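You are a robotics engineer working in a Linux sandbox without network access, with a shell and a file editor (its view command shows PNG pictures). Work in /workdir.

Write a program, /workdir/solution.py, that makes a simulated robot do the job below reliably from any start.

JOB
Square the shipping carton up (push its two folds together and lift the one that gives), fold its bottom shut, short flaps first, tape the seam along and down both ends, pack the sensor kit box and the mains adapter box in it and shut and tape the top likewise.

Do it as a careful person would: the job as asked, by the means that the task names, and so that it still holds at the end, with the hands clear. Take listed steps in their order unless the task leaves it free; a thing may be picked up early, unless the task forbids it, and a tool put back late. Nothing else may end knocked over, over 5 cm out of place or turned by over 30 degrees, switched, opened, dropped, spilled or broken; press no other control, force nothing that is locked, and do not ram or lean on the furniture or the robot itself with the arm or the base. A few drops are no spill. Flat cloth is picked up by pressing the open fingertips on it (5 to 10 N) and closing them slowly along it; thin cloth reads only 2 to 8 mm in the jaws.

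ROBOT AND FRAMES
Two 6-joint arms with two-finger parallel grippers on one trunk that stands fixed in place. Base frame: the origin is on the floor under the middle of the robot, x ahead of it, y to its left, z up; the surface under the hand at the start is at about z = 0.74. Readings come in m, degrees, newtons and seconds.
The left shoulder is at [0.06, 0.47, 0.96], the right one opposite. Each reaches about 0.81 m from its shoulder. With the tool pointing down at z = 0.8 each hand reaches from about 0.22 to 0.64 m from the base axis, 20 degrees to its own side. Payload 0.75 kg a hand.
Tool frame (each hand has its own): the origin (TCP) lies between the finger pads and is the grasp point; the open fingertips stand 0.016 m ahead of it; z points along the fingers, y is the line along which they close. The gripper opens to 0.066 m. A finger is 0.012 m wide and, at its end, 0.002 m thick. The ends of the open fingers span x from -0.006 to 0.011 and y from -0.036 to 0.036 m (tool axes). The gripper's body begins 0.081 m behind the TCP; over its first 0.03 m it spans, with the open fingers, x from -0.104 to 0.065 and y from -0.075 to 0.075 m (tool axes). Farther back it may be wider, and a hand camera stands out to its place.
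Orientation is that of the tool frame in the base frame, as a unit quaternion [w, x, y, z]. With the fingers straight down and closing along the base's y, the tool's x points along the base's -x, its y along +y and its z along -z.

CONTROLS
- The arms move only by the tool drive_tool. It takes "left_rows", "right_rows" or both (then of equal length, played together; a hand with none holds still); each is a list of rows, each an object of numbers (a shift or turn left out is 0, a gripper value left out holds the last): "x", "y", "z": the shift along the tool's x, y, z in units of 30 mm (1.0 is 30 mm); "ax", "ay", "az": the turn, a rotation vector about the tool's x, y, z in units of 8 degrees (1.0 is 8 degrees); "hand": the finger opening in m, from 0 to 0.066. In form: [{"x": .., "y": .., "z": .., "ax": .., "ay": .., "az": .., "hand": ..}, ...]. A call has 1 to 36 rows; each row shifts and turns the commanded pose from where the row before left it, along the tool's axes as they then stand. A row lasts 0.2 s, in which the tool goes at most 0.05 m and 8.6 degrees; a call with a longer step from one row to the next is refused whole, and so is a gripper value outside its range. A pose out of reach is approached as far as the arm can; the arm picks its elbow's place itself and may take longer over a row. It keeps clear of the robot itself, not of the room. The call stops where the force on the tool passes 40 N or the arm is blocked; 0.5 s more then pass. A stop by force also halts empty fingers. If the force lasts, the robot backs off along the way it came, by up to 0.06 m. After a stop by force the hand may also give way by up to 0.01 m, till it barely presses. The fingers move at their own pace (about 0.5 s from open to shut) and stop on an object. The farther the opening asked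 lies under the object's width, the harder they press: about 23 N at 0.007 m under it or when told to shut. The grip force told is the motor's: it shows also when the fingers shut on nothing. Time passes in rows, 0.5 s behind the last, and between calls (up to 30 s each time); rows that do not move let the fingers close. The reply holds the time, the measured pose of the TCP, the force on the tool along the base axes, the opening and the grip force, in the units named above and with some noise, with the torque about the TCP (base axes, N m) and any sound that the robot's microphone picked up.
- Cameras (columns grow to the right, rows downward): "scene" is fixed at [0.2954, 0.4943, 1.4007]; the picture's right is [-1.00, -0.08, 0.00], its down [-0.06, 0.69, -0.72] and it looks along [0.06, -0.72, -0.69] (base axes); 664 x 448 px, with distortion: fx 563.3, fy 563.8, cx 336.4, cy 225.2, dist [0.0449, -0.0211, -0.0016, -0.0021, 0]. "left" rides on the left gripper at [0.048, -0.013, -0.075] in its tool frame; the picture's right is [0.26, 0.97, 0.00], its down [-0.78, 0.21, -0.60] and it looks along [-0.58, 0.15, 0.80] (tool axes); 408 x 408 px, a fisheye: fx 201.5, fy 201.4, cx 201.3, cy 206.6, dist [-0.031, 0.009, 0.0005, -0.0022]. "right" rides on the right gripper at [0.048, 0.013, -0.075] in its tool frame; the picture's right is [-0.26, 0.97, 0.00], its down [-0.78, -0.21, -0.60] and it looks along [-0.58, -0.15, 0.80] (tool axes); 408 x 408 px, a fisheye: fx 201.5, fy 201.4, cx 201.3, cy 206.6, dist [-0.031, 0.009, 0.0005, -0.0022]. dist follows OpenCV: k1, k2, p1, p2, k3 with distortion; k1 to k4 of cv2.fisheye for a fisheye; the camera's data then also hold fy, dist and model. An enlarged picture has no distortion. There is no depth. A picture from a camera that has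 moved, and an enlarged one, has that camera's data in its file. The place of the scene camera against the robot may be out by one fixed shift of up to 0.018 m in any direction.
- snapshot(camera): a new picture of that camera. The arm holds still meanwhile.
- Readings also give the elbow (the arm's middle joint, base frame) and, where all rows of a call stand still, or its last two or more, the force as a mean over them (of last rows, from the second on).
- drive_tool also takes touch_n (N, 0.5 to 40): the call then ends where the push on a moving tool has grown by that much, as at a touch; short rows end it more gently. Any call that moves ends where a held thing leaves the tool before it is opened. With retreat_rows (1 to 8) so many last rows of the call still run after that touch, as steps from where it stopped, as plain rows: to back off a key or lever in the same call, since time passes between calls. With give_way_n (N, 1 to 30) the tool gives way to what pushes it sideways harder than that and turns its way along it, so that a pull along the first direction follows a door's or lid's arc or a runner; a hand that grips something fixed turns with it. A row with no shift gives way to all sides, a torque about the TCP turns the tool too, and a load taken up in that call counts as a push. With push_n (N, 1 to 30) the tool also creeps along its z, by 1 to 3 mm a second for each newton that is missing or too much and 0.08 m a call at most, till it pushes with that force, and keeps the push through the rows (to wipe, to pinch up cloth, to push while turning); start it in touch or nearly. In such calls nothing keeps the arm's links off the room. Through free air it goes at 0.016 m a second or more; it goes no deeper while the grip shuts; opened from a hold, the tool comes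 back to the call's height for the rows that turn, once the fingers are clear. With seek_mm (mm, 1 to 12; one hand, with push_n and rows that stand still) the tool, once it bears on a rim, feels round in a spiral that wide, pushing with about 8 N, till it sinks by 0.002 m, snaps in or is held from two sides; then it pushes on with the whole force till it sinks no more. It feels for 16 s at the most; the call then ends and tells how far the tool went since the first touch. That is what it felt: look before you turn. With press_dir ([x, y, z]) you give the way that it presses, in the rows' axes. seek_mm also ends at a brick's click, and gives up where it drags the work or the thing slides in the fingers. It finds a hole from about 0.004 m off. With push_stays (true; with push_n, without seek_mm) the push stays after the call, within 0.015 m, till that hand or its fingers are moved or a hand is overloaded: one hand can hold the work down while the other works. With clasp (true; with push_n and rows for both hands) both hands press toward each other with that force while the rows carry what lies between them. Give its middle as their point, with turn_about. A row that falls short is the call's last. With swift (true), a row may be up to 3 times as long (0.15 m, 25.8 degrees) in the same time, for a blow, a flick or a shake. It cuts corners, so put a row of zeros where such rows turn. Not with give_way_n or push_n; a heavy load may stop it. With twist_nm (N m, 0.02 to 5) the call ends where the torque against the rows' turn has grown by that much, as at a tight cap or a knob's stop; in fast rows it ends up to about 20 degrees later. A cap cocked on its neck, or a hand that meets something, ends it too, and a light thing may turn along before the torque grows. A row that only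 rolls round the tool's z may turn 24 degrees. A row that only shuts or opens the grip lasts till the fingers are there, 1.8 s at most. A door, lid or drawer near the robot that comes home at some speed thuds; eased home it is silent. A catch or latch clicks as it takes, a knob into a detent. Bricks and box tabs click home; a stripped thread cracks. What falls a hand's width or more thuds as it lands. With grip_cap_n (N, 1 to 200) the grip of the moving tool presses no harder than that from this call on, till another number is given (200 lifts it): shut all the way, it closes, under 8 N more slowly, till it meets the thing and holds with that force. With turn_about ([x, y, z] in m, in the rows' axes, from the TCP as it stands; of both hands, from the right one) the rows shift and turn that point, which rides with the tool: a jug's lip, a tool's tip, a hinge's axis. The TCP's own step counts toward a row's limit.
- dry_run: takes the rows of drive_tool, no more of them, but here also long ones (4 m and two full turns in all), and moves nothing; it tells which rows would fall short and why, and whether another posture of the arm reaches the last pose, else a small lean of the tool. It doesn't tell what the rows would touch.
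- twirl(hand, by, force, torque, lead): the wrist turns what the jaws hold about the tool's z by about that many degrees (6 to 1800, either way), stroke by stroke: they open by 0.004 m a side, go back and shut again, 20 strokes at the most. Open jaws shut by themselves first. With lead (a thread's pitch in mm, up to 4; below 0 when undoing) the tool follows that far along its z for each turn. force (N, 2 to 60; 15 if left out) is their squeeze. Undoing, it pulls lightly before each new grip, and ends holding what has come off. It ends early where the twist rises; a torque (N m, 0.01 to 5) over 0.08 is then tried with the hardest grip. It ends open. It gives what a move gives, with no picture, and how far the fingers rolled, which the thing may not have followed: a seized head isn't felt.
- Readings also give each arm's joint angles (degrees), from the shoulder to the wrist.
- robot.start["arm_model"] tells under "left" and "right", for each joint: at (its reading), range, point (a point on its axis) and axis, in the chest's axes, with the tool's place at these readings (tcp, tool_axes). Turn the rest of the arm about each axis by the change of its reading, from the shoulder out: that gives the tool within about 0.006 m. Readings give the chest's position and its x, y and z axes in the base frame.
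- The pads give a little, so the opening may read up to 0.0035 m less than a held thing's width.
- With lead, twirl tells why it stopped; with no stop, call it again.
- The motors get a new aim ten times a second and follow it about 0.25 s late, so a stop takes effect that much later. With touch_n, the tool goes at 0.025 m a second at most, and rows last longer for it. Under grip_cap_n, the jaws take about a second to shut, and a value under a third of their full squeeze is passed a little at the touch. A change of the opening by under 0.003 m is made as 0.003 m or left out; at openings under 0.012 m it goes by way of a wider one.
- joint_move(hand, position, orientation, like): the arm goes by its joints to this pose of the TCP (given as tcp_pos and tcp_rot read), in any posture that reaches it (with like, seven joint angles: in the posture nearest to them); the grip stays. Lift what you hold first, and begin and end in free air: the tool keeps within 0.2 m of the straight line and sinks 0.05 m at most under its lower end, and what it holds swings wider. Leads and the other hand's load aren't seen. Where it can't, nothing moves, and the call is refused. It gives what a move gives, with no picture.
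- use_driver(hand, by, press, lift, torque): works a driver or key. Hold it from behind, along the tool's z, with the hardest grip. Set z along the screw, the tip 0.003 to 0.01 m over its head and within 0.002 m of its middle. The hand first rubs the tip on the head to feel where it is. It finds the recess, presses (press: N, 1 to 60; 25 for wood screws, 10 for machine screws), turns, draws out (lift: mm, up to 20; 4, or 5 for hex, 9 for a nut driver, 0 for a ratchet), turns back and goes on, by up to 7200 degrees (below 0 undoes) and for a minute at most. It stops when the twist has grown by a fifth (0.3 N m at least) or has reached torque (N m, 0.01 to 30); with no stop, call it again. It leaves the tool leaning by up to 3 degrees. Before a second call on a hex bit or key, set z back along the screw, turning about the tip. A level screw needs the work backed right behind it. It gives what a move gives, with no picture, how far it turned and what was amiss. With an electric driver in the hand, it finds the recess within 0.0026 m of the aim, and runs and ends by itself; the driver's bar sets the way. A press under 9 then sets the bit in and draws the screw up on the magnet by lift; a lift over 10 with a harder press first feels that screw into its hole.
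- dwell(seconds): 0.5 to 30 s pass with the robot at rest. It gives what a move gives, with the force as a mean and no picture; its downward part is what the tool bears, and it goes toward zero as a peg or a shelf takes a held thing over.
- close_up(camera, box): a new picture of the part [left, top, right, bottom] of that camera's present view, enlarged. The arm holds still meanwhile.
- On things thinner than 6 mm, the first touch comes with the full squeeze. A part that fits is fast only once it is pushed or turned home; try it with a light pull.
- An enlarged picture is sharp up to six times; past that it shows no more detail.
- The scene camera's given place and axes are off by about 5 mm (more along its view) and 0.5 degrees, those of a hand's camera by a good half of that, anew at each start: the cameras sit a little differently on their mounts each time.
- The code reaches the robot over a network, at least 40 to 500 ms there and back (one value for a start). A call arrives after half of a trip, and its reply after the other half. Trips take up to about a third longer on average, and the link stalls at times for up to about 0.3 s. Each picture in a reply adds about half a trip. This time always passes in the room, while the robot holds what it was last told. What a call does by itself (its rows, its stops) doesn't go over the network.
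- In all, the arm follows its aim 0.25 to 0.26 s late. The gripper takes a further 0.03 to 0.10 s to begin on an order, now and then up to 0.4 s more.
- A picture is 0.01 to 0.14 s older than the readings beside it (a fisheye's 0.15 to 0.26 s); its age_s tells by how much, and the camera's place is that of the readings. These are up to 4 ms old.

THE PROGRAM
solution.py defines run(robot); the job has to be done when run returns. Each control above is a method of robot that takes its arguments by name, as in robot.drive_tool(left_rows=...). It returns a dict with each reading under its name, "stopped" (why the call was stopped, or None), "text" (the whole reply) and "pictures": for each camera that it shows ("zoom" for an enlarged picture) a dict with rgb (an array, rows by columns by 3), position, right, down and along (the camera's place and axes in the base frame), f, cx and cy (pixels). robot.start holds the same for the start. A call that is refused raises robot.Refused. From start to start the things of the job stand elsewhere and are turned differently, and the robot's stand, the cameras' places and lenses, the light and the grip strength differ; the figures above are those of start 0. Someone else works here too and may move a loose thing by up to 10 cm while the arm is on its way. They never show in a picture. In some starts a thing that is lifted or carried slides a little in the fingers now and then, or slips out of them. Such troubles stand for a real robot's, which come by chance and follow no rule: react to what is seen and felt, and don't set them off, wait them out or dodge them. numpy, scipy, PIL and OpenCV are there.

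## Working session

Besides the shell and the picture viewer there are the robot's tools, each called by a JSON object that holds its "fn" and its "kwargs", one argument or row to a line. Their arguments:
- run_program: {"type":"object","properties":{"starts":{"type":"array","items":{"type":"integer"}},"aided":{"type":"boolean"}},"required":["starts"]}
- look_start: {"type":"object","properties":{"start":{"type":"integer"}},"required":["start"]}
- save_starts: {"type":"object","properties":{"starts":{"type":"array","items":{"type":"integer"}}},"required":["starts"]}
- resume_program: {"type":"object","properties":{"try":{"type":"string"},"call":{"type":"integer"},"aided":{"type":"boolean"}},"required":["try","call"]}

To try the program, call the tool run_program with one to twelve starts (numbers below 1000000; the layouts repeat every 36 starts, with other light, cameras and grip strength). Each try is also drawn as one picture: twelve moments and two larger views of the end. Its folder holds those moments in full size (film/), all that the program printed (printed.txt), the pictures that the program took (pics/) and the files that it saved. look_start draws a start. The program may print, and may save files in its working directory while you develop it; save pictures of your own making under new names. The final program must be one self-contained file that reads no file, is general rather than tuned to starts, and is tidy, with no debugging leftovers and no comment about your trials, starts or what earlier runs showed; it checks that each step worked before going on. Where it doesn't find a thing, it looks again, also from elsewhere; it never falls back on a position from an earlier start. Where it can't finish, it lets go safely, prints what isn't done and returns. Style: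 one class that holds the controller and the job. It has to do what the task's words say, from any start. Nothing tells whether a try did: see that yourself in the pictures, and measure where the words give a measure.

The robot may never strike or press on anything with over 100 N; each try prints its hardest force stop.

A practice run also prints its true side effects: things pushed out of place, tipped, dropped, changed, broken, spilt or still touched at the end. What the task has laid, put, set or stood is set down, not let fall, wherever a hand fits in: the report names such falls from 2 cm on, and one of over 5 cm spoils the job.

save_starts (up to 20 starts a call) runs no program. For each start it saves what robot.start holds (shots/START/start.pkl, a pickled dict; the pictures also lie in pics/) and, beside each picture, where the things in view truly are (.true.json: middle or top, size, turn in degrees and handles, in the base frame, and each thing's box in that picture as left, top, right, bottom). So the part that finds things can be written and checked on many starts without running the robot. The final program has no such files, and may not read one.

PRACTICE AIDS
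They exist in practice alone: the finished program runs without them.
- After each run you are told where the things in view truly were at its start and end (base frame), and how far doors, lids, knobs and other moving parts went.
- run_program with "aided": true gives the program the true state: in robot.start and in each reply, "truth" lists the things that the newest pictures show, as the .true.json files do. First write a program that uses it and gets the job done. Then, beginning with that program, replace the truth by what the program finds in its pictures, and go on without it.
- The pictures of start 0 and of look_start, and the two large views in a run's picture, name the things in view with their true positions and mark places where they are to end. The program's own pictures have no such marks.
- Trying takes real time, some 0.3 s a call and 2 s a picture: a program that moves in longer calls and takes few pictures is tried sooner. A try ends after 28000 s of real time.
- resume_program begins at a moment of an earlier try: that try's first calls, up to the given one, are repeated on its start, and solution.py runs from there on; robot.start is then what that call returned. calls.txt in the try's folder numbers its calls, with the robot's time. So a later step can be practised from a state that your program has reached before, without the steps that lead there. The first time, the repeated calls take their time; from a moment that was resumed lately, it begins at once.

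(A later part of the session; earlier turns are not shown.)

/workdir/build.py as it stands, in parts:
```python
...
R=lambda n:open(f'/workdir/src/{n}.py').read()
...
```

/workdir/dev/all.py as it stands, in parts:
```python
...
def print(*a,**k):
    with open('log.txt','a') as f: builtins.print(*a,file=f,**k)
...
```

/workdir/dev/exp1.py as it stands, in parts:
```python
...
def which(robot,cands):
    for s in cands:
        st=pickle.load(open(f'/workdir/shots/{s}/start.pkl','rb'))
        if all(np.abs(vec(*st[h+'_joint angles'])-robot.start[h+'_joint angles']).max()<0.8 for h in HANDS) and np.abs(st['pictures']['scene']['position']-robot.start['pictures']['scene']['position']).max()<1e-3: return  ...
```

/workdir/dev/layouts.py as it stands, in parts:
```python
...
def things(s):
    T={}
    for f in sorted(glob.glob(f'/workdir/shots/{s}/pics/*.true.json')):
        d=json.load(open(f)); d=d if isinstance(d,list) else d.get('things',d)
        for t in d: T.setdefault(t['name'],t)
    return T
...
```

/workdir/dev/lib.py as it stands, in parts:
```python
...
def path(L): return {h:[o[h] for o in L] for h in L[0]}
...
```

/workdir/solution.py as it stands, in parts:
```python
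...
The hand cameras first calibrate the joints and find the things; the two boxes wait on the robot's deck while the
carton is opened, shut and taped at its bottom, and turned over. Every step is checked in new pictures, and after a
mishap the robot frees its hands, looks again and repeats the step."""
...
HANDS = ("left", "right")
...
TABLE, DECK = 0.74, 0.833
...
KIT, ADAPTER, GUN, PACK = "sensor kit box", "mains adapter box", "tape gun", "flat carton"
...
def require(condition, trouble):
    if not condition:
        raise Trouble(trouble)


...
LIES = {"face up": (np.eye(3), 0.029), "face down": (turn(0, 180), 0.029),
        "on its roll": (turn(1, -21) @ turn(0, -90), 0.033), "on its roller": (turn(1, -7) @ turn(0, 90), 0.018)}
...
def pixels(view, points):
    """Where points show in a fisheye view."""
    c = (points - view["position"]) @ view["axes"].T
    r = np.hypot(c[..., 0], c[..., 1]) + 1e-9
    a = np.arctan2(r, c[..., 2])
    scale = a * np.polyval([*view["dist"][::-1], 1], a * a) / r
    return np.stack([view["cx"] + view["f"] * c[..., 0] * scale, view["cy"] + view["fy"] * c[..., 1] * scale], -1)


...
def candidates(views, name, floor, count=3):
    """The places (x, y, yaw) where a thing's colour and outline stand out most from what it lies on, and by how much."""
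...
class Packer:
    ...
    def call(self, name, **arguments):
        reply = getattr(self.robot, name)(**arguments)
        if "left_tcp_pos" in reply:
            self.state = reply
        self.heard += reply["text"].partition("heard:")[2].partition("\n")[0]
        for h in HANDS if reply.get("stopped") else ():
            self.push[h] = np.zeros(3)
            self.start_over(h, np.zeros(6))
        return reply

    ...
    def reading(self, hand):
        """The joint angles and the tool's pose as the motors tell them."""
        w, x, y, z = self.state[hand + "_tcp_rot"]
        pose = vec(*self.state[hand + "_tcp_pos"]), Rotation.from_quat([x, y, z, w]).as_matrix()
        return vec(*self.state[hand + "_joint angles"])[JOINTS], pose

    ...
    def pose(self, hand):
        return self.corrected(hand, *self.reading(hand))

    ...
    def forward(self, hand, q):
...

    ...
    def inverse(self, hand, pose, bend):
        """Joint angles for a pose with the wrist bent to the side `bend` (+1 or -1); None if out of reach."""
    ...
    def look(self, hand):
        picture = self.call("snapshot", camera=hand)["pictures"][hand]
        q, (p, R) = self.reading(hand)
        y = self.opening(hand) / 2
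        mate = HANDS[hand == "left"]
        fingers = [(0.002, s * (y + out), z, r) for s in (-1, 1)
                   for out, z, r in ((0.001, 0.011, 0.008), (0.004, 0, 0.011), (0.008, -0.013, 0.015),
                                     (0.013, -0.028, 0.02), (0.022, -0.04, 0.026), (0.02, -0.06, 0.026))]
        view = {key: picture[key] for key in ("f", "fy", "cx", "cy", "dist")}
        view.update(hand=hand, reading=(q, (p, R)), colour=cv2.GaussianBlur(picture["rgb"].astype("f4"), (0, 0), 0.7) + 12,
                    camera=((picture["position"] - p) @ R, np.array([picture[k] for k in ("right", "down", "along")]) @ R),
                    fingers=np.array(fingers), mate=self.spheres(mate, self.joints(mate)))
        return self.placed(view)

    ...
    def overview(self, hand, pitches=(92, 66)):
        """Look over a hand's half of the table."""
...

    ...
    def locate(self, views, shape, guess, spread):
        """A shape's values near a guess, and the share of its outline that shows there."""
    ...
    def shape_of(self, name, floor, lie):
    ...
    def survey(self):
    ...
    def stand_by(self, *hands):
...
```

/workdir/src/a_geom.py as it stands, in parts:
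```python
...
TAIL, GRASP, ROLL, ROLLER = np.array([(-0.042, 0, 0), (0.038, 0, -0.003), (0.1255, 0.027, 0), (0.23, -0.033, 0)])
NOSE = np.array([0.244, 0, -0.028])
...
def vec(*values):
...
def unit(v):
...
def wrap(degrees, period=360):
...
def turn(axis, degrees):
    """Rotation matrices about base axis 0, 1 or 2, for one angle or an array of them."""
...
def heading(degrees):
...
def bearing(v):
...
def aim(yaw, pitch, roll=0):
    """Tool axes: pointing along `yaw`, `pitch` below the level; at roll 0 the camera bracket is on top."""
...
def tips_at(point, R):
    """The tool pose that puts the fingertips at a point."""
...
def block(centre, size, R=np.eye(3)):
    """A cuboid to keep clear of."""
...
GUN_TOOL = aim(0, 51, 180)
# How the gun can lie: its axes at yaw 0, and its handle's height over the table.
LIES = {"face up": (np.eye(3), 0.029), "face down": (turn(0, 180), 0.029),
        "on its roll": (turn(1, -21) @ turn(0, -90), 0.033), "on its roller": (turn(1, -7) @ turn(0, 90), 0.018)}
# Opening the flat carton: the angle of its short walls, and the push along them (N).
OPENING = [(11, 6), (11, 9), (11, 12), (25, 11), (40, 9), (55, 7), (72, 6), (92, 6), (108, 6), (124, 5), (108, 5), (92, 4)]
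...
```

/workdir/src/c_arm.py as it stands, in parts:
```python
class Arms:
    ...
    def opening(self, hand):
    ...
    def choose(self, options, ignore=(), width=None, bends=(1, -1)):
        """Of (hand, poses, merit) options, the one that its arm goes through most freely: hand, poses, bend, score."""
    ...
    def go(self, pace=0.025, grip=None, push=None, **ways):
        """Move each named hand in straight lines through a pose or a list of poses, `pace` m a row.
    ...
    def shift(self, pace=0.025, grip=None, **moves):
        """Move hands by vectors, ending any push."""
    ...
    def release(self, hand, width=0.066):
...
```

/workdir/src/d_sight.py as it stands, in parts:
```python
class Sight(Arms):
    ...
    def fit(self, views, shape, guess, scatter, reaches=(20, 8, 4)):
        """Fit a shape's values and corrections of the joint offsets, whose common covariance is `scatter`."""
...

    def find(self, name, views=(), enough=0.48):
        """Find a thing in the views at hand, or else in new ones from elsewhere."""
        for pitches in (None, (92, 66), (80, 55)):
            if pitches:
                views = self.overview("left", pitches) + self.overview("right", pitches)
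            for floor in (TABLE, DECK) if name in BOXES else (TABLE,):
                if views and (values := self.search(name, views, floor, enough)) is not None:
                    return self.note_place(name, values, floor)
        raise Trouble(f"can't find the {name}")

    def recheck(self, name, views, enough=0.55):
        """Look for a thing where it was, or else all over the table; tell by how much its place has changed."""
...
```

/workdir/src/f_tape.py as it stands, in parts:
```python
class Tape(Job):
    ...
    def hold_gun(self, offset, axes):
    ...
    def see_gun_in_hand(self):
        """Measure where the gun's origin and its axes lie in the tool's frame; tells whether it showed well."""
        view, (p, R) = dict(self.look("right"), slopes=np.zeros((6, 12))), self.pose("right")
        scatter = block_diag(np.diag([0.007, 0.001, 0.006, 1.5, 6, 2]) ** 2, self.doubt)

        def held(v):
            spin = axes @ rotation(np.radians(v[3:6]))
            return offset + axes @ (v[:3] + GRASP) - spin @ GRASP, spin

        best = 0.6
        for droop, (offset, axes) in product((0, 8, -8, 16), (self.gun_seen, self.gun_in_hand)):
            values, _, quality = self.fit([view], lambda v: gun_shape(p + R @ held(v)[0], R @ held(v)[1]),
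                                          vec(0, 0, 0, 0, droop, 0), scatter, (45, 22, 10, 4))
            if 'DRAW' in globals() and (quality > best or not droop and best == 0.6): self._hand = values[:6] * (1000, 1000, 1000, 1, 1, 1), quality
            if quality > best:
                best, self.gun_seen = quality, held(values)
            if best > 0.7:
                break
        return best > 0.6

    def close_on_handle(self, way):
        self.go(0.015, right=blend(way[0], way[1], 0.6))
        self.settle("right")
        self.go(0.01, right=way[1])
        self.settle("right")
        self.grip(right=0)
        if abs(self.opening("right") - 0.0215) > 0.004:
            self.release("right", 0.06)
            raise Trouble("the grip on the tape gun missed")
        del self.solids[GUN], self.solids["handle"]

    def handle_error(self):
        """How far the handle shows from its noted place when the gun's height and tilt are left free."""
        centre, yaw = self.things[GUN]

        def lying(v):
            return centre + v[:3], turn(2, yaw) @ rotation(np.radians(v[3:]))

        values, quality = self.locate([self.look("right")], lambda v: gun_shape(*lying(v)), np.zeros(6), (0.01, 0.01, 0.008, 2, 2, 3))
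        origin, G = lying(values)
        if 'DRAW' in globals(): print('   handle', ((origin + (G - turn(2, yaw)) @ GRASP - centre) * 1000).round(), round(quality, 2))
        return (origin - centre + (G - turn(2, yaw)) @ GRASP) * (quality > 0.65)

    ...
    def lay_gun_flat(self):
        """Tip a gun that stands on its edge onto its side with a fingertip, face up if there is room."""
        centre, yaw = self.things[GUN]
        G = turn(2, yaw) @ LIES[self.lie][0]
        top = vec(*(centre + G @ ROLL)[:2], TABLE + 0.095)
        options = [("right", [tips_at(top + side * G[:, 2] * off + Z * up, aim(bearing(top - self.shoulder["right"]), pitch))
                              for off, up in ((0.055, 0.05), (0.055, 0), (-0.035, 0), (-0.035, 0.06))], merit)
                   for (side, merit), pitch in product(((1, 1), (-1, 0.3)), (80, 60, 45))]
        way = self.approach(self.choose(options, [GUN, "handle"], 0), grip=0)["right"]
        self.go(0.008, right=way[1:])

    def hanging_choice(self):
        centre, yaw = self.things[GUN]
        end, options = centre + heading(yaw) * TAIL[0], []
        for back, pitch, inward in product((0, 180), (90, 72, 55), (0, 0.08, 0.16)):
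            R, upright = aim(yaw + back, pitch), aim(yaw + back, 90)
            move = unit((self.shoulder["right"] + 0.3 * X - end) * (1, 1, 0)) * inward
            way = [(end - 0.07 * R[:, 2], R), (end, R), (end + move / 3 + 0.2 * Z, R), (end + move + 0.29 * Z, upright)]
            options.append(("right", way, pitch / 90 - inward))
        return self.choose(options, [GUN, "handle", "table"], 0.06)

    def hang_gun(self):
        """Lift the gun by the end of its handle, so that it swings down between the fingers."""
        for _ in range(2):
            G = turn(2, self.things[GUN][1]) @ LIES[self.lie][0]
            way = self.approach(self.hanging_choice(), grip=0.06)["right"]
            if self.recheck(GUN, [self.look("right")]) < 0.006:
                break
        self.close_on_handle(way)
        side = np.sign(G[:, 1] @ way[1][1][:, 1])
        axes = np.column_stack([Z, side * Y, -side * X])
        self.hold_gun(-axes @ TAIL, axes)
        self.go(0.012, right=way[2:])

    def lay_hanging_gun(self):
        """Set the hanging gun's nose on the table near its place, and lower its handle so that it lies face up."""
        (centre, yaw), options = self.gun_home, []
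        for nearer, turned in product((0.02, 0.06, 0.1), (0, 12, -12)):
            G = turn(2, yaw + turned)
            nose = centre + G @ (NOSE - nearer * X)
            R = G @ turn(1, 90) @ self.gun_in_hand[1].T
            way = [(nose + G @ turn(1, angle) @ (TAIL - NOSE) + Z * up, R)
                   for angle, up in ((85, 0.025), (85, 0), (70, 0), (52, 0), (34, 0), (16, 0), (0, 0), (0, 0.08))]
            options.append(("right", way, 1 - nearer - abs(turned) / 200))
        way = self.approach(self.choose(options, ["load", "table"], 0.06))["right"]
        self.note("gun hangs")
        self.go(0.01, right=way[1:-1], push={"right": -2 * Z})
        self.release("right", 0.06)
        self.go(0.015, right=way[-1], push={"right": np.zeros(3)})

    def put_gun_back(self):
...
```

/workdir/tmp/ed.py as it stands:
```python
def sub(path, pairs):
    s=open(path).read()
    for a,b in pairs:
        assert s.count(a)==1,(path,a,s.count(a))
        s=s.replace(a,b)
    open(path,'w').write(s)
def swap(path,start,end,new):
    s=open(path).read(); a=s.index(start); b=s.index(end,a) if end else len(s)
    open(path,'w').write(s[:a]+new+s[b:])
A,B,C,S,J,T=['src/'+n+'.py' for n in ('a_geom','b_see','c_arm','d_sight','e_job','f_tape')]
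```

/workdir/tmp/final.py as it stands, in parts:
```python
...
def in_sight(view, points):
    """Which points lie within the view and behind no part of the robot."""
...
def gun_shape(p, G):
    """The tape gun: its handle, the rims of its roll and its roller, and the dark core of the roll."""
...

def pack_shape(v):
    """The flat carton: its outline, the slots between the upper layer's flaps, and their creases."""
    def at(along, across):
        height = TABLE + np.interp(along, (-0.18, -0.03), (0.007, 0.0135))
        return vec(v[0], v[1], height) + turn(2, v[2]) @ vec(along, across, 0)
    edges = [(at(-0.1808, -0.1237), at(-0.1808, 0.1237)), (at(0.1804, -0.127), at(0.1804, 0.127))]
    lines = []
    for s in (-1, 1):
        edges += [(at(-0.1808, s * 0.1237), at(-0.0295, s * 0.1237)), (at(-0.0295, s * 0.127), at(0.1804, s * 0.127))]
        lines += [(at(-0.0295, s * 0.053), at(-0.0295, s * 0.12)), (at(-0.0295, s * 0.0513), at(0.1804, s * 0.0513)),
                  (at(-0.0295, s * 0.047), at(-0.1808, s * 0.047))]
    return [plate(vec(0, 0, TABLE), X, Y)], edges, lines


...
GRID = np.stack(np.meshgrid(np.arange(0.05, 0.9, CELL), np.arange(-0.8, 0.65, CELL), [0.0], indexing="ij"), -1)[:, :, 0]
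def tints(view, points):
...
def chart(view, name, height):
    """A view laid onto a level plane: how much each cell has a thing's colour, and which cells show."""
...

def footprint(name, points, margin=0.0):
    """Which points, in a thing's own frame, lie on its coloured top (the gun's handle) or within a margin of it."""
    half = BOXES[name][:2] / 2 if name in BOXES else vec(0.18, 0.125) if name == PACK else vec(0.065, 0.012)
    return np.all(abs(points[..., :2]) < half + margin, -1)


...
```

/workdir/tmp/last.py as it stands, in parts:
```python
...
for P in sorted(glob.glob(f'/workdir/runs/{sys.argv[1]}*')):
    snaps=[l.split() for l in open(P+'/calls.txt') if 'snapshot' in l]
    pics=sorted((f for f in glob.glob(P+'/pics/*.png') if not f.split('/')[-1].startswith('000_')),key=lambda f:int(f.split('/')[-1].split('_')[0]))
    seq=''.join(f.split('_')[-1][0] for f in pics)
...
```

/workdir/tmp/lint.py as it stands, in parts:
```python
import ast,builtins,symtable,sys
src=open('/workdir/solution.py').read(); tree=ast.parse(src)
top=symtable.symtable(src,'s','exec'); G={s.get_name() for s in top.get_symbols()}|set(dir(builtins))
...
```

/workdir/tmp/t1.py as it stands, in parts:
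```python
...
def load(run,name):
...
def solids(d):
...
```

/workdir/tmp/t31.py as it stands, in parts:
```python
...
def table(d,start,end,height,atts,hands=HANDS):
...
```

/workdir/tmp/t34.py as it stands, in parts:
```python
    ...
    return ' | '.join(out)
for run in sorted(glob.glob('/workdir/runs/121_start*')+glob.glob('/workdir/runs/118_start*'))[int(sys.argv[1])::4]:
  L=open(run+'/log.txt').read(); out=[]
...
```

```bash
cd /workdir && cat > tmp/o.py <<'E'
import sys,pickle,glob,json,time,os
exec(open('/workdir/solution.py').read())
CASES={150:('125_start150',288),154:('125_start154',297),171:('125_start171',209),174:('124_start174',0)}
def pictures(s):
    P='/workdir/runs/'+CASES[s][0]
    snaps=[int(l.split()[0]) for l in open(P+'/calls.txt') if 'snapshot' in l]
    pics=sorted((f for f in glob.glob(P+'/pics/*.png') if not f.split('/')[-1].startswith('000_')),key=lambda f:int(f.split('/')[-1].split('_')[0]))
    return list(zip(snaps,pics))
class Off(Packer):
    def __init__(self,s):
        class F: start=pickle.load(open(f'/workdir/shots/{s}/start.pkl','rb'))
        super().__init__(F); self.state=dict(self.state); self.cam={}
        for h in HANDS:
            pic=F.start['pictures'][h]; p,R=self.reading(h)[1]
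            self.cam[h]=(pic['position']-p)@R, np.array([pic[k] for k in('right','down','along')])@R
        self.all=pictures(s); self.queue=list(self.all)
    def put(self,h,q,pose):
        x,y,z,w=Rotation.from_matrix(pose[1]).as_quat()
        self.state.update({h+'_tcp_pos':pose[0],h+'_tcp_rot':[w,x,y,z],h+'_joint angles':np.insert(q,2,0)})
    def approach(self,*choices,grip=None,exactly=True):
        for h,way,bend,_ in choices:
            require(h,'no hand'); self.target[h]=self.inverse(h,way[0],bend); q=self.target[h]-self.offset[h]; self.put(h,q,self.forward(h,q))
    def call(self,name,camera):
        k=[i for i,(n,f) in enumerate(self.queue) if camera in f.split('/')[-1]][0]; n,f=self.queue.pop(k)
        pic={k:np.array(v) if isinstance(v,list) else v for k,v in json.load(open(f[:-3]+'json')).items()}; pic['rgb']=cv2.imread(f)[...,::-1].copy()
        A=np.array([pic[k] for k in('right','down','along')]); R=Rotation.from_matrix(A.T@self.cam[camera][1]).as_matrix(); p=pic['position']-R@self.cam[camera][0]
        self.spare=lambda *a:1; q=self.inverse(camera,(p,R),np.sign(self.target[camera][4])); del self.spare
        self.put(camera,q,(p,R)); return {'pictures':{camera:pic}}
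    def at(self,call): self.queue=[x for x in self.all if x[0]>call]
KEEP=('offset','mount','doubt','things','edge','solids')
def get(s):
    d=Off(s); f=f'/workdir/tmp/cal{s}.pkl'
    if os.path.exists(f): d.__dict__.update(pickle.load(open(f,'rb')))
    else:
        d.survey(); pickle.dump({k:getattr(d,k) for k in KEEP},open(f,'wb'))
    for k in (PACK,KIT,ADAPTER): d.solids.pop(k,None)
    d.gun_home=d.things[GUN]
    d.at(CASES[s][1] or d.all[-1][0])
    if s==174:
        r=[x for x in d.all if 'right' in x[1].split('/')[-1]]; d.at(r[-4][0]-1)
    d.stand_by('left'); return d
def draw(views,shapes,box=None):
    out=[]
    for v in views:
        im=cv2.resize((v['colour']-12).clip(0,255).astype('u1')[...,::-1].copy(),None,fx=2,fy=2)
        for faces,edges,lines in shapes:
            for a,b in pixels(v,np.array(edges+lines))*2+0.5: cv2.line(im,tuple(int(x) for x in a),tuple(int(x) for x in b),(0,255,0),1)
        out.append(im[150:650,60:560])
    return np.vstack(out)
E
cat > tmp/o1.py <<'E'
exec(open('/workdir/tmp/o.py').read())
for s in map(int,sys.argv[1:]):
    t=time.time(); d=get(s); views=d.overview('right'); out=[f'== {s} home {d.gun_home[0].round(3)} {d.gun_home[1]:.0f} off {d.offset["right"].round(1)} t {time.time()-t:.1f}']
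    t=time.time(); cs=candidates(views,GUN,TABLE,4); out.append(f'cand t {time.time()-t:.1f}'); t=time.time(); shapes=[]
    for g,score in cs:
        r=sorted(((*d.locate(views,d.shape_of(GUN,TABLE,lie),g+(0,0,end),(0.012,0.012,5))[::-1],lie) for end,lie in product((0,180),LIES)),key=lambda x:-x[0])
        out.append(f'{g.round(3)} {score:.2f} '+' | '.join(f'{q:.2f} {v.round(3)} {lie}' for q,v,lie in r[:2])); shapes.append((r[0][0],d.shape_of(GUN,TABLE,r[0][2])(r[0][1])))
    out.append(f'fit t {time.time()-t:.1f}')
    out.append(' '.join(f'{(b[0]-b[1])[0]:.2f}[{(b[0]-b[1])[1]:.2f},{(b[0]+b[1])[1]:.2f}]' for k,b in d.solids.items() if 'clutter' in k and b[0][1]<-0.2))
    print('\n'.join(out)); cv2.imwrite(f'/workdir/tmp/g{s}.png',draw(views,[max(shapes,key=lambda x:x[0])[1]]))
E
export OMP_NUM_THREADS=1 OPENBLAS_NUM_THREADS=1; (python tmp/o1.py 154 150 & python tmp/o1.py 171 174; wait) 2>&1 | tail -50; python -c "
import cv2,numpy as np
cv2.imwrite('tmp/m.png',np.hstack([cv2.imread(f'tmp/g{s}.png') for s in (154,171,174)]))"; grep -n "def draw_nearer" -A32 src/e_job.py; grep -n "def come_to" -A16 src/e_job.py; grep -n "def hold" -A6 src/*.py | head -12; grep -n "LIES\|self.lie" src/*.py | cut -c1-150
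```

```text
== 171 home [ 0.453 -0.411  0.769] -10 off [ 0.7  0.  -0.3 -0.7 -0.8 -2.4] t 12.6
cand t 0.9
[ 0.58  -0.485 96.   ] 0.30 0.35 [ 0.579 -0.502 93.614] face up | 0.34 [  0.577  -0.491 273.816] face up
[ 0.58  -0.525 90.   ] 0.18 0.34 [ 0.575 -0.504 92.682] face up | 0.31 [  0.577  -0.512 267.46 ] face up
[ 0.575 -0.445 90.   ] 0.17 0.32 [ 0.577 -0.471 89.418] face up | 0.29 [  0.577  -0.431 271.282] on its roller
[ 0.605 -0.415 30.   ] 0.11 0.24 [  0.593  -0.435 205.329] on its roll | 0.23 [ 0.598 -0.397 27.639] face up
fit t 3.9
0.34[-0.82,-0.76] 0.42[-0.79,-0.70] 0.33[-0.73,-0.60] 0.76[-0.62,-0.48]
== 174 home [ 0.392 -0.556  0.769] 32 off [-0.2 -0.1 -0.3 -0.2  1.2 -0.3] t 12.8
cand t 0.9
[  0.65  -0.51 150.  ] 0.22 0.47 [  0.648  -0.484 152.232] on its roll | 0.43 [  0.638  -0.504 329.252] face down
[  0.615  -0.49  150.   ] 0.19 0.40 [  0.618  -0.496 325.565] on its roll | 0.35 [  0.612  -0.49  328.342] on its roller
[  0.685  -0.53  150.   ] 0.13 0.41 [  0.68   -0.528 328.723] face down | 0.36 [  0.689  -0.529 331.668] on its roll
[  0.55   -0.375 144.   ] 0.10 0.26 [  0.548  -0.404 317.123] on its roll | 0.25 [  0.551  -0.386 315.078] on its roller
fit t 3.7
0.31[-0.82,-0.74] 0.22[-0.77,-0.66] 0.32[-0.68,-0.65] 0.67[-0.68,-0.56]
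== 154 home [ 0.415 -0.384  0.769] 9 off [-0.5 -0.3 -0.3  1.  -1.   3.9] t 14.0
cand t 1.2
[ 0.635 -0.525 90.   ] 0.14 0.37 [  0.648  -0.526 267.976] face down | 0.35 [  0.631  -0.525 266.253] face up
[  0.595  -0.55  150.   ] 0.13 0.33 [  0.605  -0.536 324.719] on its roll | 0.29 [  0.593  -0.528 333.301] face up
[  0.595  -0.51  156.   ] 0.10 0.42 [  0.614  -0.491 339.658] on its roller | 0.40 [  0.616  -0.491 339.259] on its roll
[ 0.325 -0.605  0.   ] 0.09 0.37 [ 0.314 -0.637 -3.935] on its roll | 0.36 [ 0.317 -0.63  -4.88 ] on its roller
fit t 3.6
0.28[-0.82,-0.74] 0.37[-0.76,-0.68] 0.29[-0.70,-0.60] 0.73[-0.63,-0.49]
== 150 home [ 0.347 -0.485  0.769] 8 off [-1.6 -0.1 -0.   3.5  1.2 -3.8] t 12.9
cand t 0.9
[ 0.415 -0.57  42.   ] 0.44 0.51 [ 0.429 -0.558 41.938] face down | 0.43 [  0.412  -0.586 219.215] on its roller
[ 0.38  -0.595 36.   ] 0.27 0.49 [  0.376  -0.601 220.456] face up | 0.38 [  0.377  -0.6   221.813] face down
[ 0.445 -0.54  42.   ] 0.26 0.51 [ 0.433 -0.556 42.156] face down | 0.42 [  0.435  -0.553 219.296] face up
[ 0.465 -0.505 66.   ] 0.12 0.32 [  0.459  -0.503 248.991] on its roll | 0.32 [  0.476  -0.469 240.192] face up
fit t 4.4
0.31[-0.82,-0.78] 0.22[-0.80,-0.65] 0.66[-0.67,-0.54] 0.68[-0.35,-0.28]
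89:    def draw_nearer(self, name):
90-        """Draw a thing that can't be gripped where it lies into the open."""
91-        hand, way = self.come_to(name, partial(self.drawing_choice, name))
92-        centre, yaw = self.things[name]
93-        self.grip(**{hand: 0})
94-        self.go(0.012, **{hand: way[1]})
95-        self.go(0.008, push={hand: -Z * (9 if name == GUN else 5)}, **{hand: way[2]})
96-        self.go(0.008, **{hand: way[3]})
97-        self.go(0.012, push={hand: np.zeros(3)}, **{hand: way[4]})
98-        self.note_place(name, (*(centre + way[3][0] - way[2][0])[:2], yaw))
99-        self.go(0.02, {hand: 0.066}, **{hand: way[5]})
100-        self.recheck(name, [self.look(hand)])
101-
102-    def put_on_deck(self, hand):
103-        name, offset, axes = (self.held[hand][key] for key in ("name", "offset", "axes"))
104-        spots = [vec(0.1, y, DECK + 0.02) for y in (0.085, -0.045, 0.215)]
105-        spots = [spot for spot in spots if all(np.linalg.norm(spot - self.things[other][0]) > 0.12 for other in BOXES if other != name)]
106-        options = [(hand, [(spot + Z * up - R @ offset, R) for up in (0.06, 0.003, 0.07)], 0.7 ** k)
107-                   for k, spot in enumerate(spots) for yaw in range(0, 360, 30) for R in [turn(2, yaw) @ axes.T]]
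108-        way = self.approach(self.choose(options, ["load"]))[hand]
109-        self.go(0.008, **{hand: way[1]})
110-        self.release(hand)
111-        p, R = way[1]
112-        self.note_place(name, (*(p + R @ offset)[:2], bearing(R @ axes[:, 0])), DECK)
113-        self.go(0.015, **{hand: way[2]})
114-        self.stand_by(hand)
115-
116-    def clear_table(self):
117-        """Set both boxes aside, the easier one first."""
118-        for name in sorted(BOXES, key=lambda name: -max(self.choose(self.grips_on(name), [name], 0.066)[3], self.drawing_choice(name)[3] / 10)):
119-            self.park(name)
120-            self.mark('parkA')
121-
33:    def come_to(self, name, choice, width=0.066, within=0.02):
34-        """Take a hand to the start of the way that `choice()` gives for a thing, until the thing is seen to have stayed.
35-
36-        Gives the hand, and the way moved to where the thing now shows."""
37-        for _ in range(4):
38-            before, yaw = self.things[name]
39-            chosen = choice()
40-            self.stand_by(*(h for h in HANDS if chosen[0] not in (h, None)))
41-            (hand, way), = self.approach(chosen, grip=width).items()
42-            if self.recheck(name, [self.look(hand)]) < within:
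43-                self.note("pick " + name)
44-                centre, now = self.things[name]
45-                swing = turn(2, wrap(now - yaw, 180))
46-                return hand, [(centre + swing @ (p - before), swing @ R) for p, R in way]
47-        raise Trouble(f"the {name} doesn't stay put")
48-
49-    def pick(self, name, grips):
src/e_job.py:65:    def hold(self, hand, name, offset, axes, balls):
src/e_job.py-66-        """Note what a hand holds, and where its middle and its axes lie in the tool's frame."""
src/e_job.py-67-        self.held[hand] = dict(name=name, offset=offset, axes=axes, width=self.opening(hand),
src/e_job.py-68-                               balls=np.c_[offset + balls[:, :3] @ axes.T, balls[:, 3]])
src/e_job.py-69-
src/e_job.py-70-    def drawing_choice(self, name):
src/e_job.py-71-        """A way for a fingertip to draw a box by its lid towards the middle, or the gun by its roll towards its place."""
--
src/f_tape.py:10:    def hold_gun(self, offset, axes):
src/f_tape.py-11-        self.gun_in_hand = self.gun_seen = offset, axes
src/f_tape.py-12-        self.hold("right", GUN, offset, axes, GUN_BALLS)
src/f_tape.py-13-        self.working_point["right"] = offset + axes @ ROLLER
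src/a_geom.py:149:LIES = {"face up": (np.eye(3), 0.029), "face down": (turn(0, 180), 0.029),
src/d_sight.py:8:        self.lie = "face up"
src/d_sight.py:70:            axes, height = LIES[lie]
src/d_sight.py:80:            for end, lie in product((0,) if name in BOXES else (0, 180), LIES if name == GUN else [self.lie]):
src/d_sight.py:85:                    best, merit, self.lie = values, score * quality ** 2, lie
src/d_sight.py:91:        height = {GUN: LIES[self.lie][1], PACK: 0.007}.get(name, 0.02)
src/d_sight.py:95:            R = R @ LIES[self.lie][0]
src/d_sight.py:115:        values, quality = self.locate(views, self.shape_of(name, floor, self.lie), (*before[:2], yaw), (0.008, 0.008, 4))
src/e_job.py:74:            tops = [(centre + turn(2, yaw) @ LIES[self.lie][0] @ ROLL + Z * 0.029, 1)]
src/f_tape.py:62:        require(hand and self.lie == "face up", "the tape gun can't be gripped as it lies")
src/f_tape.py:75:        self.lie = "face up"
src/f_tape.py:78:        if self.recheck(GUN, [self.look("right")]) < 0.03 and self.lie == "face up":
src/f_tape.py:84:        G = turn(2, yaw) @ LIES[self.lie][0]
src/f_tape.py:105:            G = turn(2, self.things[GUN][1]) @ LIES[self.lie][0]
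src/f_tape.py:142:            if not self.lie.startswith("face"):
src/f_tape.py:144:            elif self.lie == "face up" and self.gun_choice(*self.things[GUN])[3] > 3:
```

View /workdir/tmp/m.png

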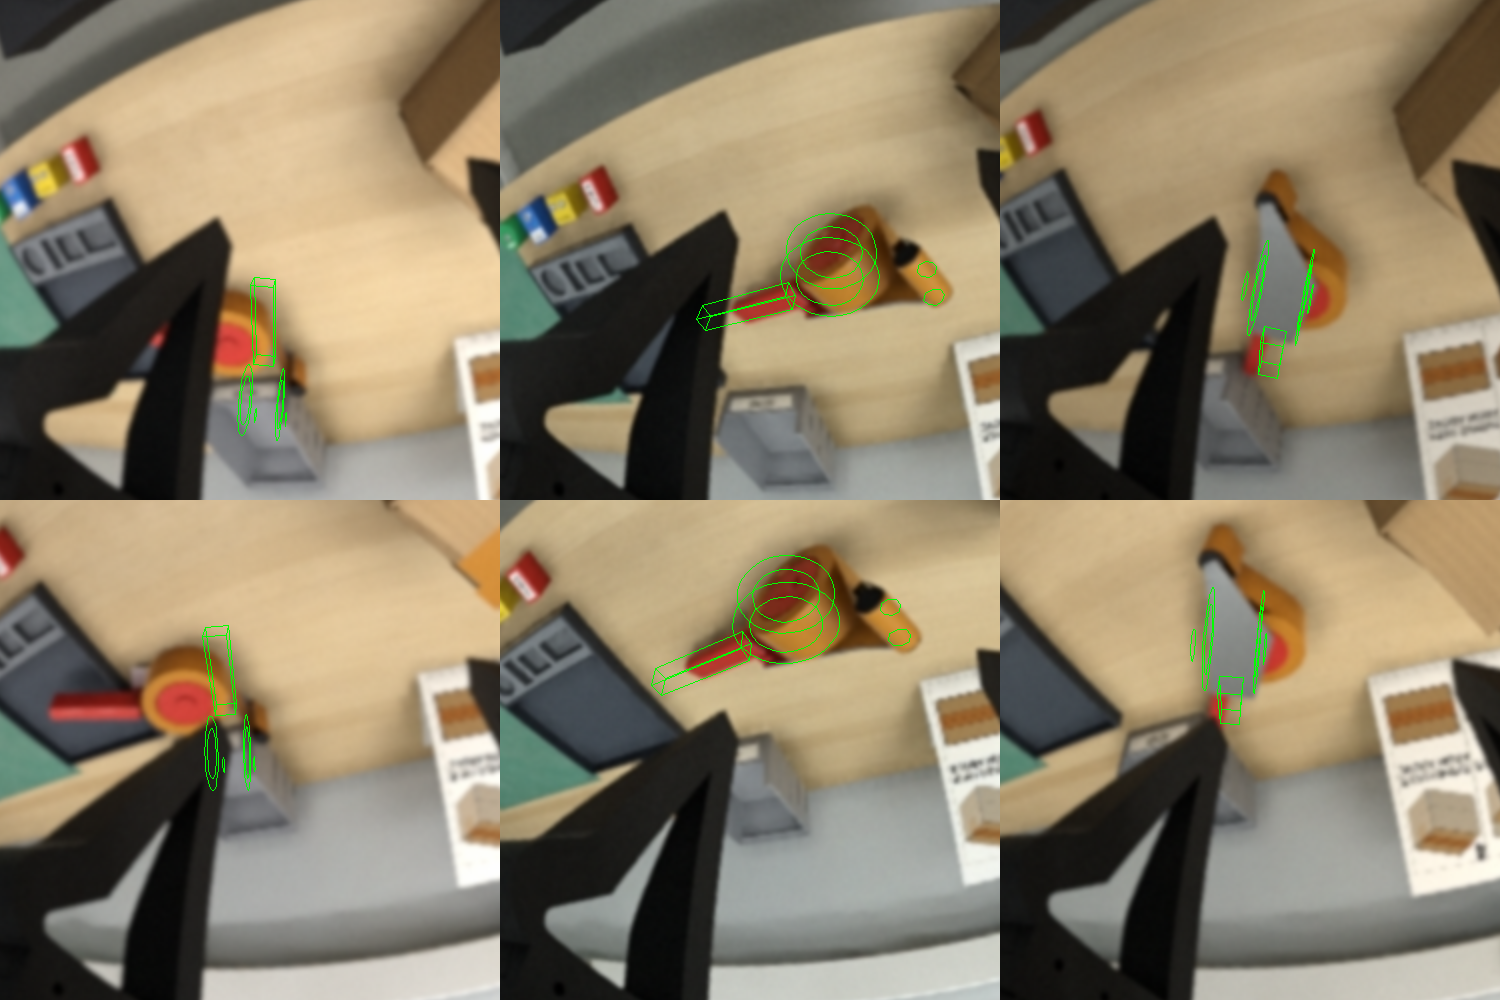

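```bash
cd /workdir && cat src/*.py > hist/before126.py && cat > tmp/e.py <<'E'
from ed import *
sub(A,[('''# How the gun can lie: its axes at yaw 0, and its handle's height over the table.
LIES = {"face up": (np.eye(3), 0.029), "face down": (turn(0, 180), 0.029),
        "on its roll": (turn(1, -21) @ turn(0, -90), 0.033), "on its roller": (turn(1, -7) @ turn(0, 90), 0.018)}
''','''CIRCLE = turn(2, np.arange(0, 360, 30))[:, :, 0]
GUN_HULL = np.vstack([centre + radius * CIRCLE + side * half * Z for side in (-1, 1)
                      for centre, radius, half in ((ROLL, 0.054, 0.029), (ROLLER, 0.0125, 0.029), (-0.054 * X, 0.0106, 0.014))])
# How the gun mostly lies, as its pitch and its roll about the handle: face up, face down, or on either edge.
FACE_UP = (0, 0)
LIES = (FACE_UP, (0, 180), (-21, -90), (-7, 90))
''')])
sub(B,[('''def pack_shape(v):''','''def resting(x, y, yaw, pitch, roll):
    """The origin and axes of a gun whose lowest point is on the table, for single values or arrays of them."""
    G = turn(2, yaw) @ turn(1, pitch) @ turn(0, roll)
    return np.stack([x, y, TABLE - (G[..., 2, :] @ GUN_HULL.T).min(-1)], -1), G


def pack_shape(v):'''),
('''def footprint(name''','''def gun_likeness(view, wood, poses):
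    """For each resting pose, which spots of the gun show and how well they have their red or amber."""
    p, G = resting(*poses.T)
    handle = np.outer([-0.084, -0.057, -0.04, -0.02, 0, 0.02, 0.045], X)
    face = np.vstack([ROLL + 0.024 * CIRCLE[::2], ROLL + 0.046 * CIRCLE])
    spots = np.vstack([handle, face, ROLL + 0.05 * CIRCLE, ROLLER + 0.015 * Z, ROLLER - 0.015 * Z])
    points = p[:, None] + spots @ G.transpose(0, 2, 1)
    facing = np.sign(np.sum((view["position"] - p) * G[..., 2], -1))
    points[:, 7:25] += 0.026 * facing[:, None, None] * G[:, None, :, 2]
    tint = tints(view, points) - wood
    red = np.clip((tint[..., 1] - 0.35) / 0.2, 0, 1)
    amber = np.clip((tint[..., 2] - 0.22) / 0.2, 0, 1) * (1 - red)
    weight = in_sight(view, points) * np.repeat([3, 2, 1, 1, 0.5, 2], [1, 6, 6, 12, 12, 2])
    match = np.hstack([1 - red[:, :1], red[:, 1:13], amber[:, 13:25], (red + amber)[:, 25:37], amber[:, 37:]])
    return np.sum(match * weight, -1), weight.sum(-1)


def tumbled_gun(views, random):
    """The resting poses (x, y, yaw, pitch, roll) that best explain the red and amber in some views, and how well."""
    woods = [np.median(tints(view, GRID + Z * TABLE)[chart(view, "table", TABLE)[0] > 0.2], 0) for view in views]
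    red = sum(chart(view, GUN, TABLE + 0.04)[0] for view in views).ravel() ** 2 + 1e-9
    places = GRID.reshape(-1, 3)[random.choice(red.size, 12000, p=red / red.sum()), :2]
    poses = np.c_[places, random.uniform((0, -30, 0), (360, 30, 360), (12000, 3))]
    poses[:, :2] -= heading(poses[:, 2]).T[:, :2] * random.uniform(-0.05, 0.15, (12000, 1))
    for spread in np.geomspace(1, 0.12, 9):
        match, shown = np.sum([gun_likeness(view, wood, poses) for view, wood in zip(views, woods)], 0)
        scores = match / (shown + 20)
        best = np.argsort(-scores)[:int(150 * spread)]
        found = poses[best], scores[best]
        poses = np.vstack([poses[best], np.repeat(poses[best], 20, 0)])
        poses[len(best):] += random.normal(size=(20 * len(best), 5)) * spread * (0.012, 0.012, 10, 8, 25)
    return found


def footprint(name''')])
import re
s=open(B).read().replace('heading(poses[:, 2]).T[:, :2]','turn(2, poses[:, 2])[:, :2, 0]'); open(B,'w').write(s)
sub(S,[('self.lie = "face up"','self.lie = FACE_UP'),
('''            axes, height = LIES[lie]
            return lambda v: gun_shape(vec(v[0], v[1], TABLE + height), turn(2, v[2]) @ axes)
''','''            return lambda v: gun_shape(*resting(*v, *lie))
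'''),
('''        return best

    def note_place''','''        return best

    def search_tumbled(self, views):
        """Where the gun shows when it may be propped up at any tilt; None if it doesn't."""
        poses, scores = tumbled_gun(views, self.random)
        fits = [self.locate(views, self.shape_of(GUN, TABLE, ()), pose, TUMBLED) for pose in poses[:6]]
        values, quality = max(fits, key=lambda fit: fit[1])
        if 'LOUD' in globals(): print('   tumbled', poses[0].round(3), scores[0].round(2), values.round(3), round(quality, 2))
        if scores[0] < 0.45 or quality < 0.35:
            return None
        self.lie = tuple(wrap(values[3:]))
        return values[:3]

    def note_place'''),
('''        height = {GUN: LIES[self.lie][1], PACK: 0.007}.get(name, 0.02)
        centre, R = vec(x, y, floor + height), turn(2, yaw)
''','''        level = vec(x, y, floor + (0.007 if name == PACK else 0.02)), turn(2, yaw)
        centre, R = resting(*values, *self.lie) if name == GUN else level
'''),
('''            R = R @ LIES[self.lie][0]
''',''),
('''                    return self.note_place(name, values, floor)
        raise''','''                    return self.note_place(name, values, floor)
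            if name == GUN and self.gun_home and views and (values := self.search_tumbled(views[-2:])) is not None:
                return self.note_place(name, values)
        raise'''),
('''        values, quality = self.locate(views, self.shape_of(name, floor, self.lie), (*before[:2], yaw), (0.008, 0.008, 4))
''','''        if name == GUN and self.lie not in LIES:
            values, quality = self.locate(views, self.shape_of(name, floor, ()), (*before[:2], yaw, *self.lie), TUMBLED)
            values, self.lie, enough = values[:3], tuple(values[3:]), 0.4
        else:
            values, quality = self.locate(views, self.shape_of(name, floor, self.lie), (*before[:2], yaw), (0.008, 0.008, 4))
''')])
sub(A,[('''LIES = (FACE_UP, (0, 180), (-21, -90), (-7, 90))
''','''LIES = (FACE_UP, (0, 180), (-21, -90), (-7, 90))
TUMBLED = (0.008, 0.008, 5, 5, 9)
''')])
sub(J,[('centre + turn(2, yaw) @ LIES[self.lie][0] @ ROLL + Z * 0.029','centre + self.gun_axes() @ ROLL + Z * 0.029')])
sub(S,[('''    def find(self, name''','''    def gun_axes(self):
        return resting(0, 0, self.things[GUN][1], *self.lie)[1]

    def find(self, name''')])
s=open(T).read().replace('self.lie == "face up"','self.lie == FACE_UP').replace('self.lie = "face up"','self.lie = FACE_UP'); open(T,'w').write(s)
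sub(T,[('''        centre, yaw = self.things[GUN]
        G = turn(2, yaw) @ LIES[self.lie][0]
        top = vec(*(centre + G @ ROLL)[:2], TABLE + 0.095)
        options = [("right", [tips_at(top + side * G[:, 2] * off + Z * up, aim(bearing(top - self.shoulder["right"]), pitch))
''','''        G = self.gun_axes()
        roll, face = self.things[GUN][0] + G @ ROLL, unit(G[:, 2] * (1, 1, 0))
        top = vec(*roll[:2], max(TABLE + 0.095, roll[2] + 0.03))
        options = [("right", [tips_at(top - side * face * off + Z * up, aim(bearing(top - self.shoulder["right"]), pitch))
'''.replace('top - side','top + side')),
('''        end, options = centre + heading(yaw) * TAIL[0], []''','''        end, options = centre + self.gun_axes() @ TAIL, []'''),
('''        return self.choose(options, [GUN, "handle", "table"], 0.06)

    def hang_gun''','''        clutter = [name for name in self.solids if name.startswith("clutter")]
        free = self.choose(options, [GUN, "handle", "table"], 0.06)
        return free if free[3] > 1 else self.choose(options, [GUN, "handle", "table", *clutter], 0.06)

    def hang_gun'''),
('''            G = turn(2, self.things[GUN][1]) @ LIES[self.lie][0]
''','''            G = self.gun_axes()
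'''),
('''        if abs(self.opening("right") - 0.0215) > 0.004:''','''        if not 0.0175 < self.opening("right") < widest:'''),
('def close_on_handle(self, way):','def close_on_handle(self, way, widest=0.0255):'),
('''        self.close_on_handle(way)
''','''        self.close_on_handle(way, 0.037)
'''),
('''        self.hold_gun(-axes @ TAIL, axes)
        self.go(0.012, right=way[2:])
''','''        self.hold_gun(-axes @ TAIL, axes)
        self.held["right"]["width"] = 0.0215
        self.go(0.012, right=way[2:])
'''),
('''and lower its handle so that it lies face up."""''','''and lower its handle so that it lies face up.

        The hand tilts first, so that the nose leads even where the grip keeps the gun from hanging plumb."""'''),
('''        for nearer, turned in product((0.02, 0.06, 0.1), (0, 12, -12)):''','''        for nearer, turned, pitch in product((0.02, 0.06, 0.1), (0, 12, -12), (52, 66, 90)):'''),
('''            R = G @ turn(1, 90) @ self.gun_in_hand[1].T
            way = [(nose + G @ turn(1, angle) @ (TAIL - NOSE) + Z * up, R)
                   for angle, up in ((85, 0.025), (85, 0), (70, 0), (52, 0), (34, 0), (16, 0), (0, 0), (0, 0.08))]
            options.append(("right", way, 1 - nearer - abs(turned) / 200))
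''','''            upright, R = (G @ turn(1, angle) @ self.gun_in_hand[1].T for angle in (90, pitch))
            way = [(nose + G @ turn(1, angle) @ (TAIL - NOSE) + Z * up, R)
                   for angle, up in ((85, 0.025), (85, 0), (70, 0), (52, 0), (34, 0), (16, 0), (0, 0), (0, 0.08))]
            options.append(("right", [(way[0][0], upright), *way], (1 - nearer - abs(turned) / 200) * (52 / pitch) ** 1.5))
'''),
('''        self.go(0.01, right=way[1:-1], push={"right": -2 * Z})
        self.release("right", 0.06)
        self.go(0.015, right=way[-1], push={"right": np.zeros(3)})
''','''        self.go(0.015, right=way[1])
        with suppress(Trouble):
            self.go(0.01, right=way[2:-1], push={"right": -2 * Z})
        self.release("right", 0.06)
        self.shift(0.015, right=0.08 * Z)
'''),
('''            if not self.lie.startswith("face"):''','''            if abs(self.gun_axes()[2, 2]) < 0.62:''')])
E
PYTHONPATH=tmp python tmp/e.py && python build.py && python tmp/lint.py && cat > tmp/o2.py <<'E'
exec(open('/workdir/tmp/o.py').read())
for s in map(int,sys.argv[1:]):
    t=time.time(); d=get(s); views=d.overview('right'); P,S=tumbled_gun(views,d.random)
    v=d.search_tumbled(views); out=[f'== {s} {P[0].round(3)} {S[0]:.2f} -> {v} {np.round(d.lie)} t {time.time()-t:.1f}']
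    if v is None: v,d.lie=P[0][:3],tuple(P[0][3:])
    d.note_place(GUN,v); out.append(f"q {d.locate(views,d.shape_of(GUN,TABLE,d.lie),v,(.002,.002,1))[1]:.2f} z {d.things[GUN][0][2]:.3f} up {d.gun_axes()[2,2]:.2f} hang {d.hanging_choice()[3]:.1f}")
    def ap(c,**k): out.append(f'  choice {c[0]} {c[3]:.1f} pitch {c[1] and np.degrees(np.arcsin(-c[1][-1][1][2,2])).round()}'); raise Trouble
    d.approach=ap
    with suppress(Trouble): d.lay_gun_flat()
    del d.solids[GUN],d.solids['handle']; d.solids['carton']=block((0.385,-0.14,0.83),(0.22,0.16,0.18),turn(2,128))
    for side in (1,-1):
        ax=np.column_stack([Z,side*Y,-side*X]); d.hold_gun(-ax@TAIL,ax)
        with suppress(Trouble): d.lay_hanging_gun()
    print('\n'.join(out)); cv2.imwrite(f'/workdir/tmp/g{s}.png',draw(views,[gun_shape(*resting(*v,*d.lie))]))
E
export OMP_NUM_THREADS=1 OPENBLAS_NUM_THREADS=1; (python tmp/o2.py 154 150 & python tmp/o2.py 171 174; wait) 2>&1 | tail -50; python -c "
import cv2,numpy as np
cv2.imwrite('tmp/m.png',np.hstack([cv2.imread(f'tmp/g{s}.png') for s in (154,171,174)]))"
```

```text
2033 lines; longest 144
attr undefined set() never read set() clash set()
not in init set()
== 171 [  0.581  -0.465 115.377 -21.286 271.082] 0.77 -> [  0.57700916  -0.46628211 113.70393024] [-21. -90.] t 4.3
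q 0.66 z 0.774 up -0.00 hang 10.6
  choice right 11.9 pitch 80.0
  choice None 0.0 pitch None
  choice None 0.0 pitch None
== 174 [  0.558  -0.382 171.091 -46.88  300.474] 0.54 -> [  0.62376278  -0.48547243 144.87869762] [-16. -96.] t 4.2
q 0.33 z 0.787 up -0.11 hang 1.8
  choice right 11.9 pitch 80.0
  choice None 0.0 pitch None
  choice None 0.0 pitch None
== 154 [  0.554  -0.646  56.722  10.845 351.639] 0.74 -> [ 0.56079937 -0.6543192  57.71588829] [ 5. -7.] t 4.4
q 0.65 z 0.792 up 0.99 hang 10.9
  choice right 11.9 pitch 60.0
  choice right 3.3 pitch 90.0
  choice right 1.1 pitch 90.0
== 150 [  0.424  -0.556  48.313  -6.577 158.858] 0.57 -> [ 0.43067678 -0.55734203 42.39794481] [ -0. 179.] t 4.4
q 0.51 z 0.769 up -1.00 hang 8.1
  choice right 11.9 pitch 80.0
  choice right 5.2 pitch 66.0
  choice right 1.6 pitch 90.0
```

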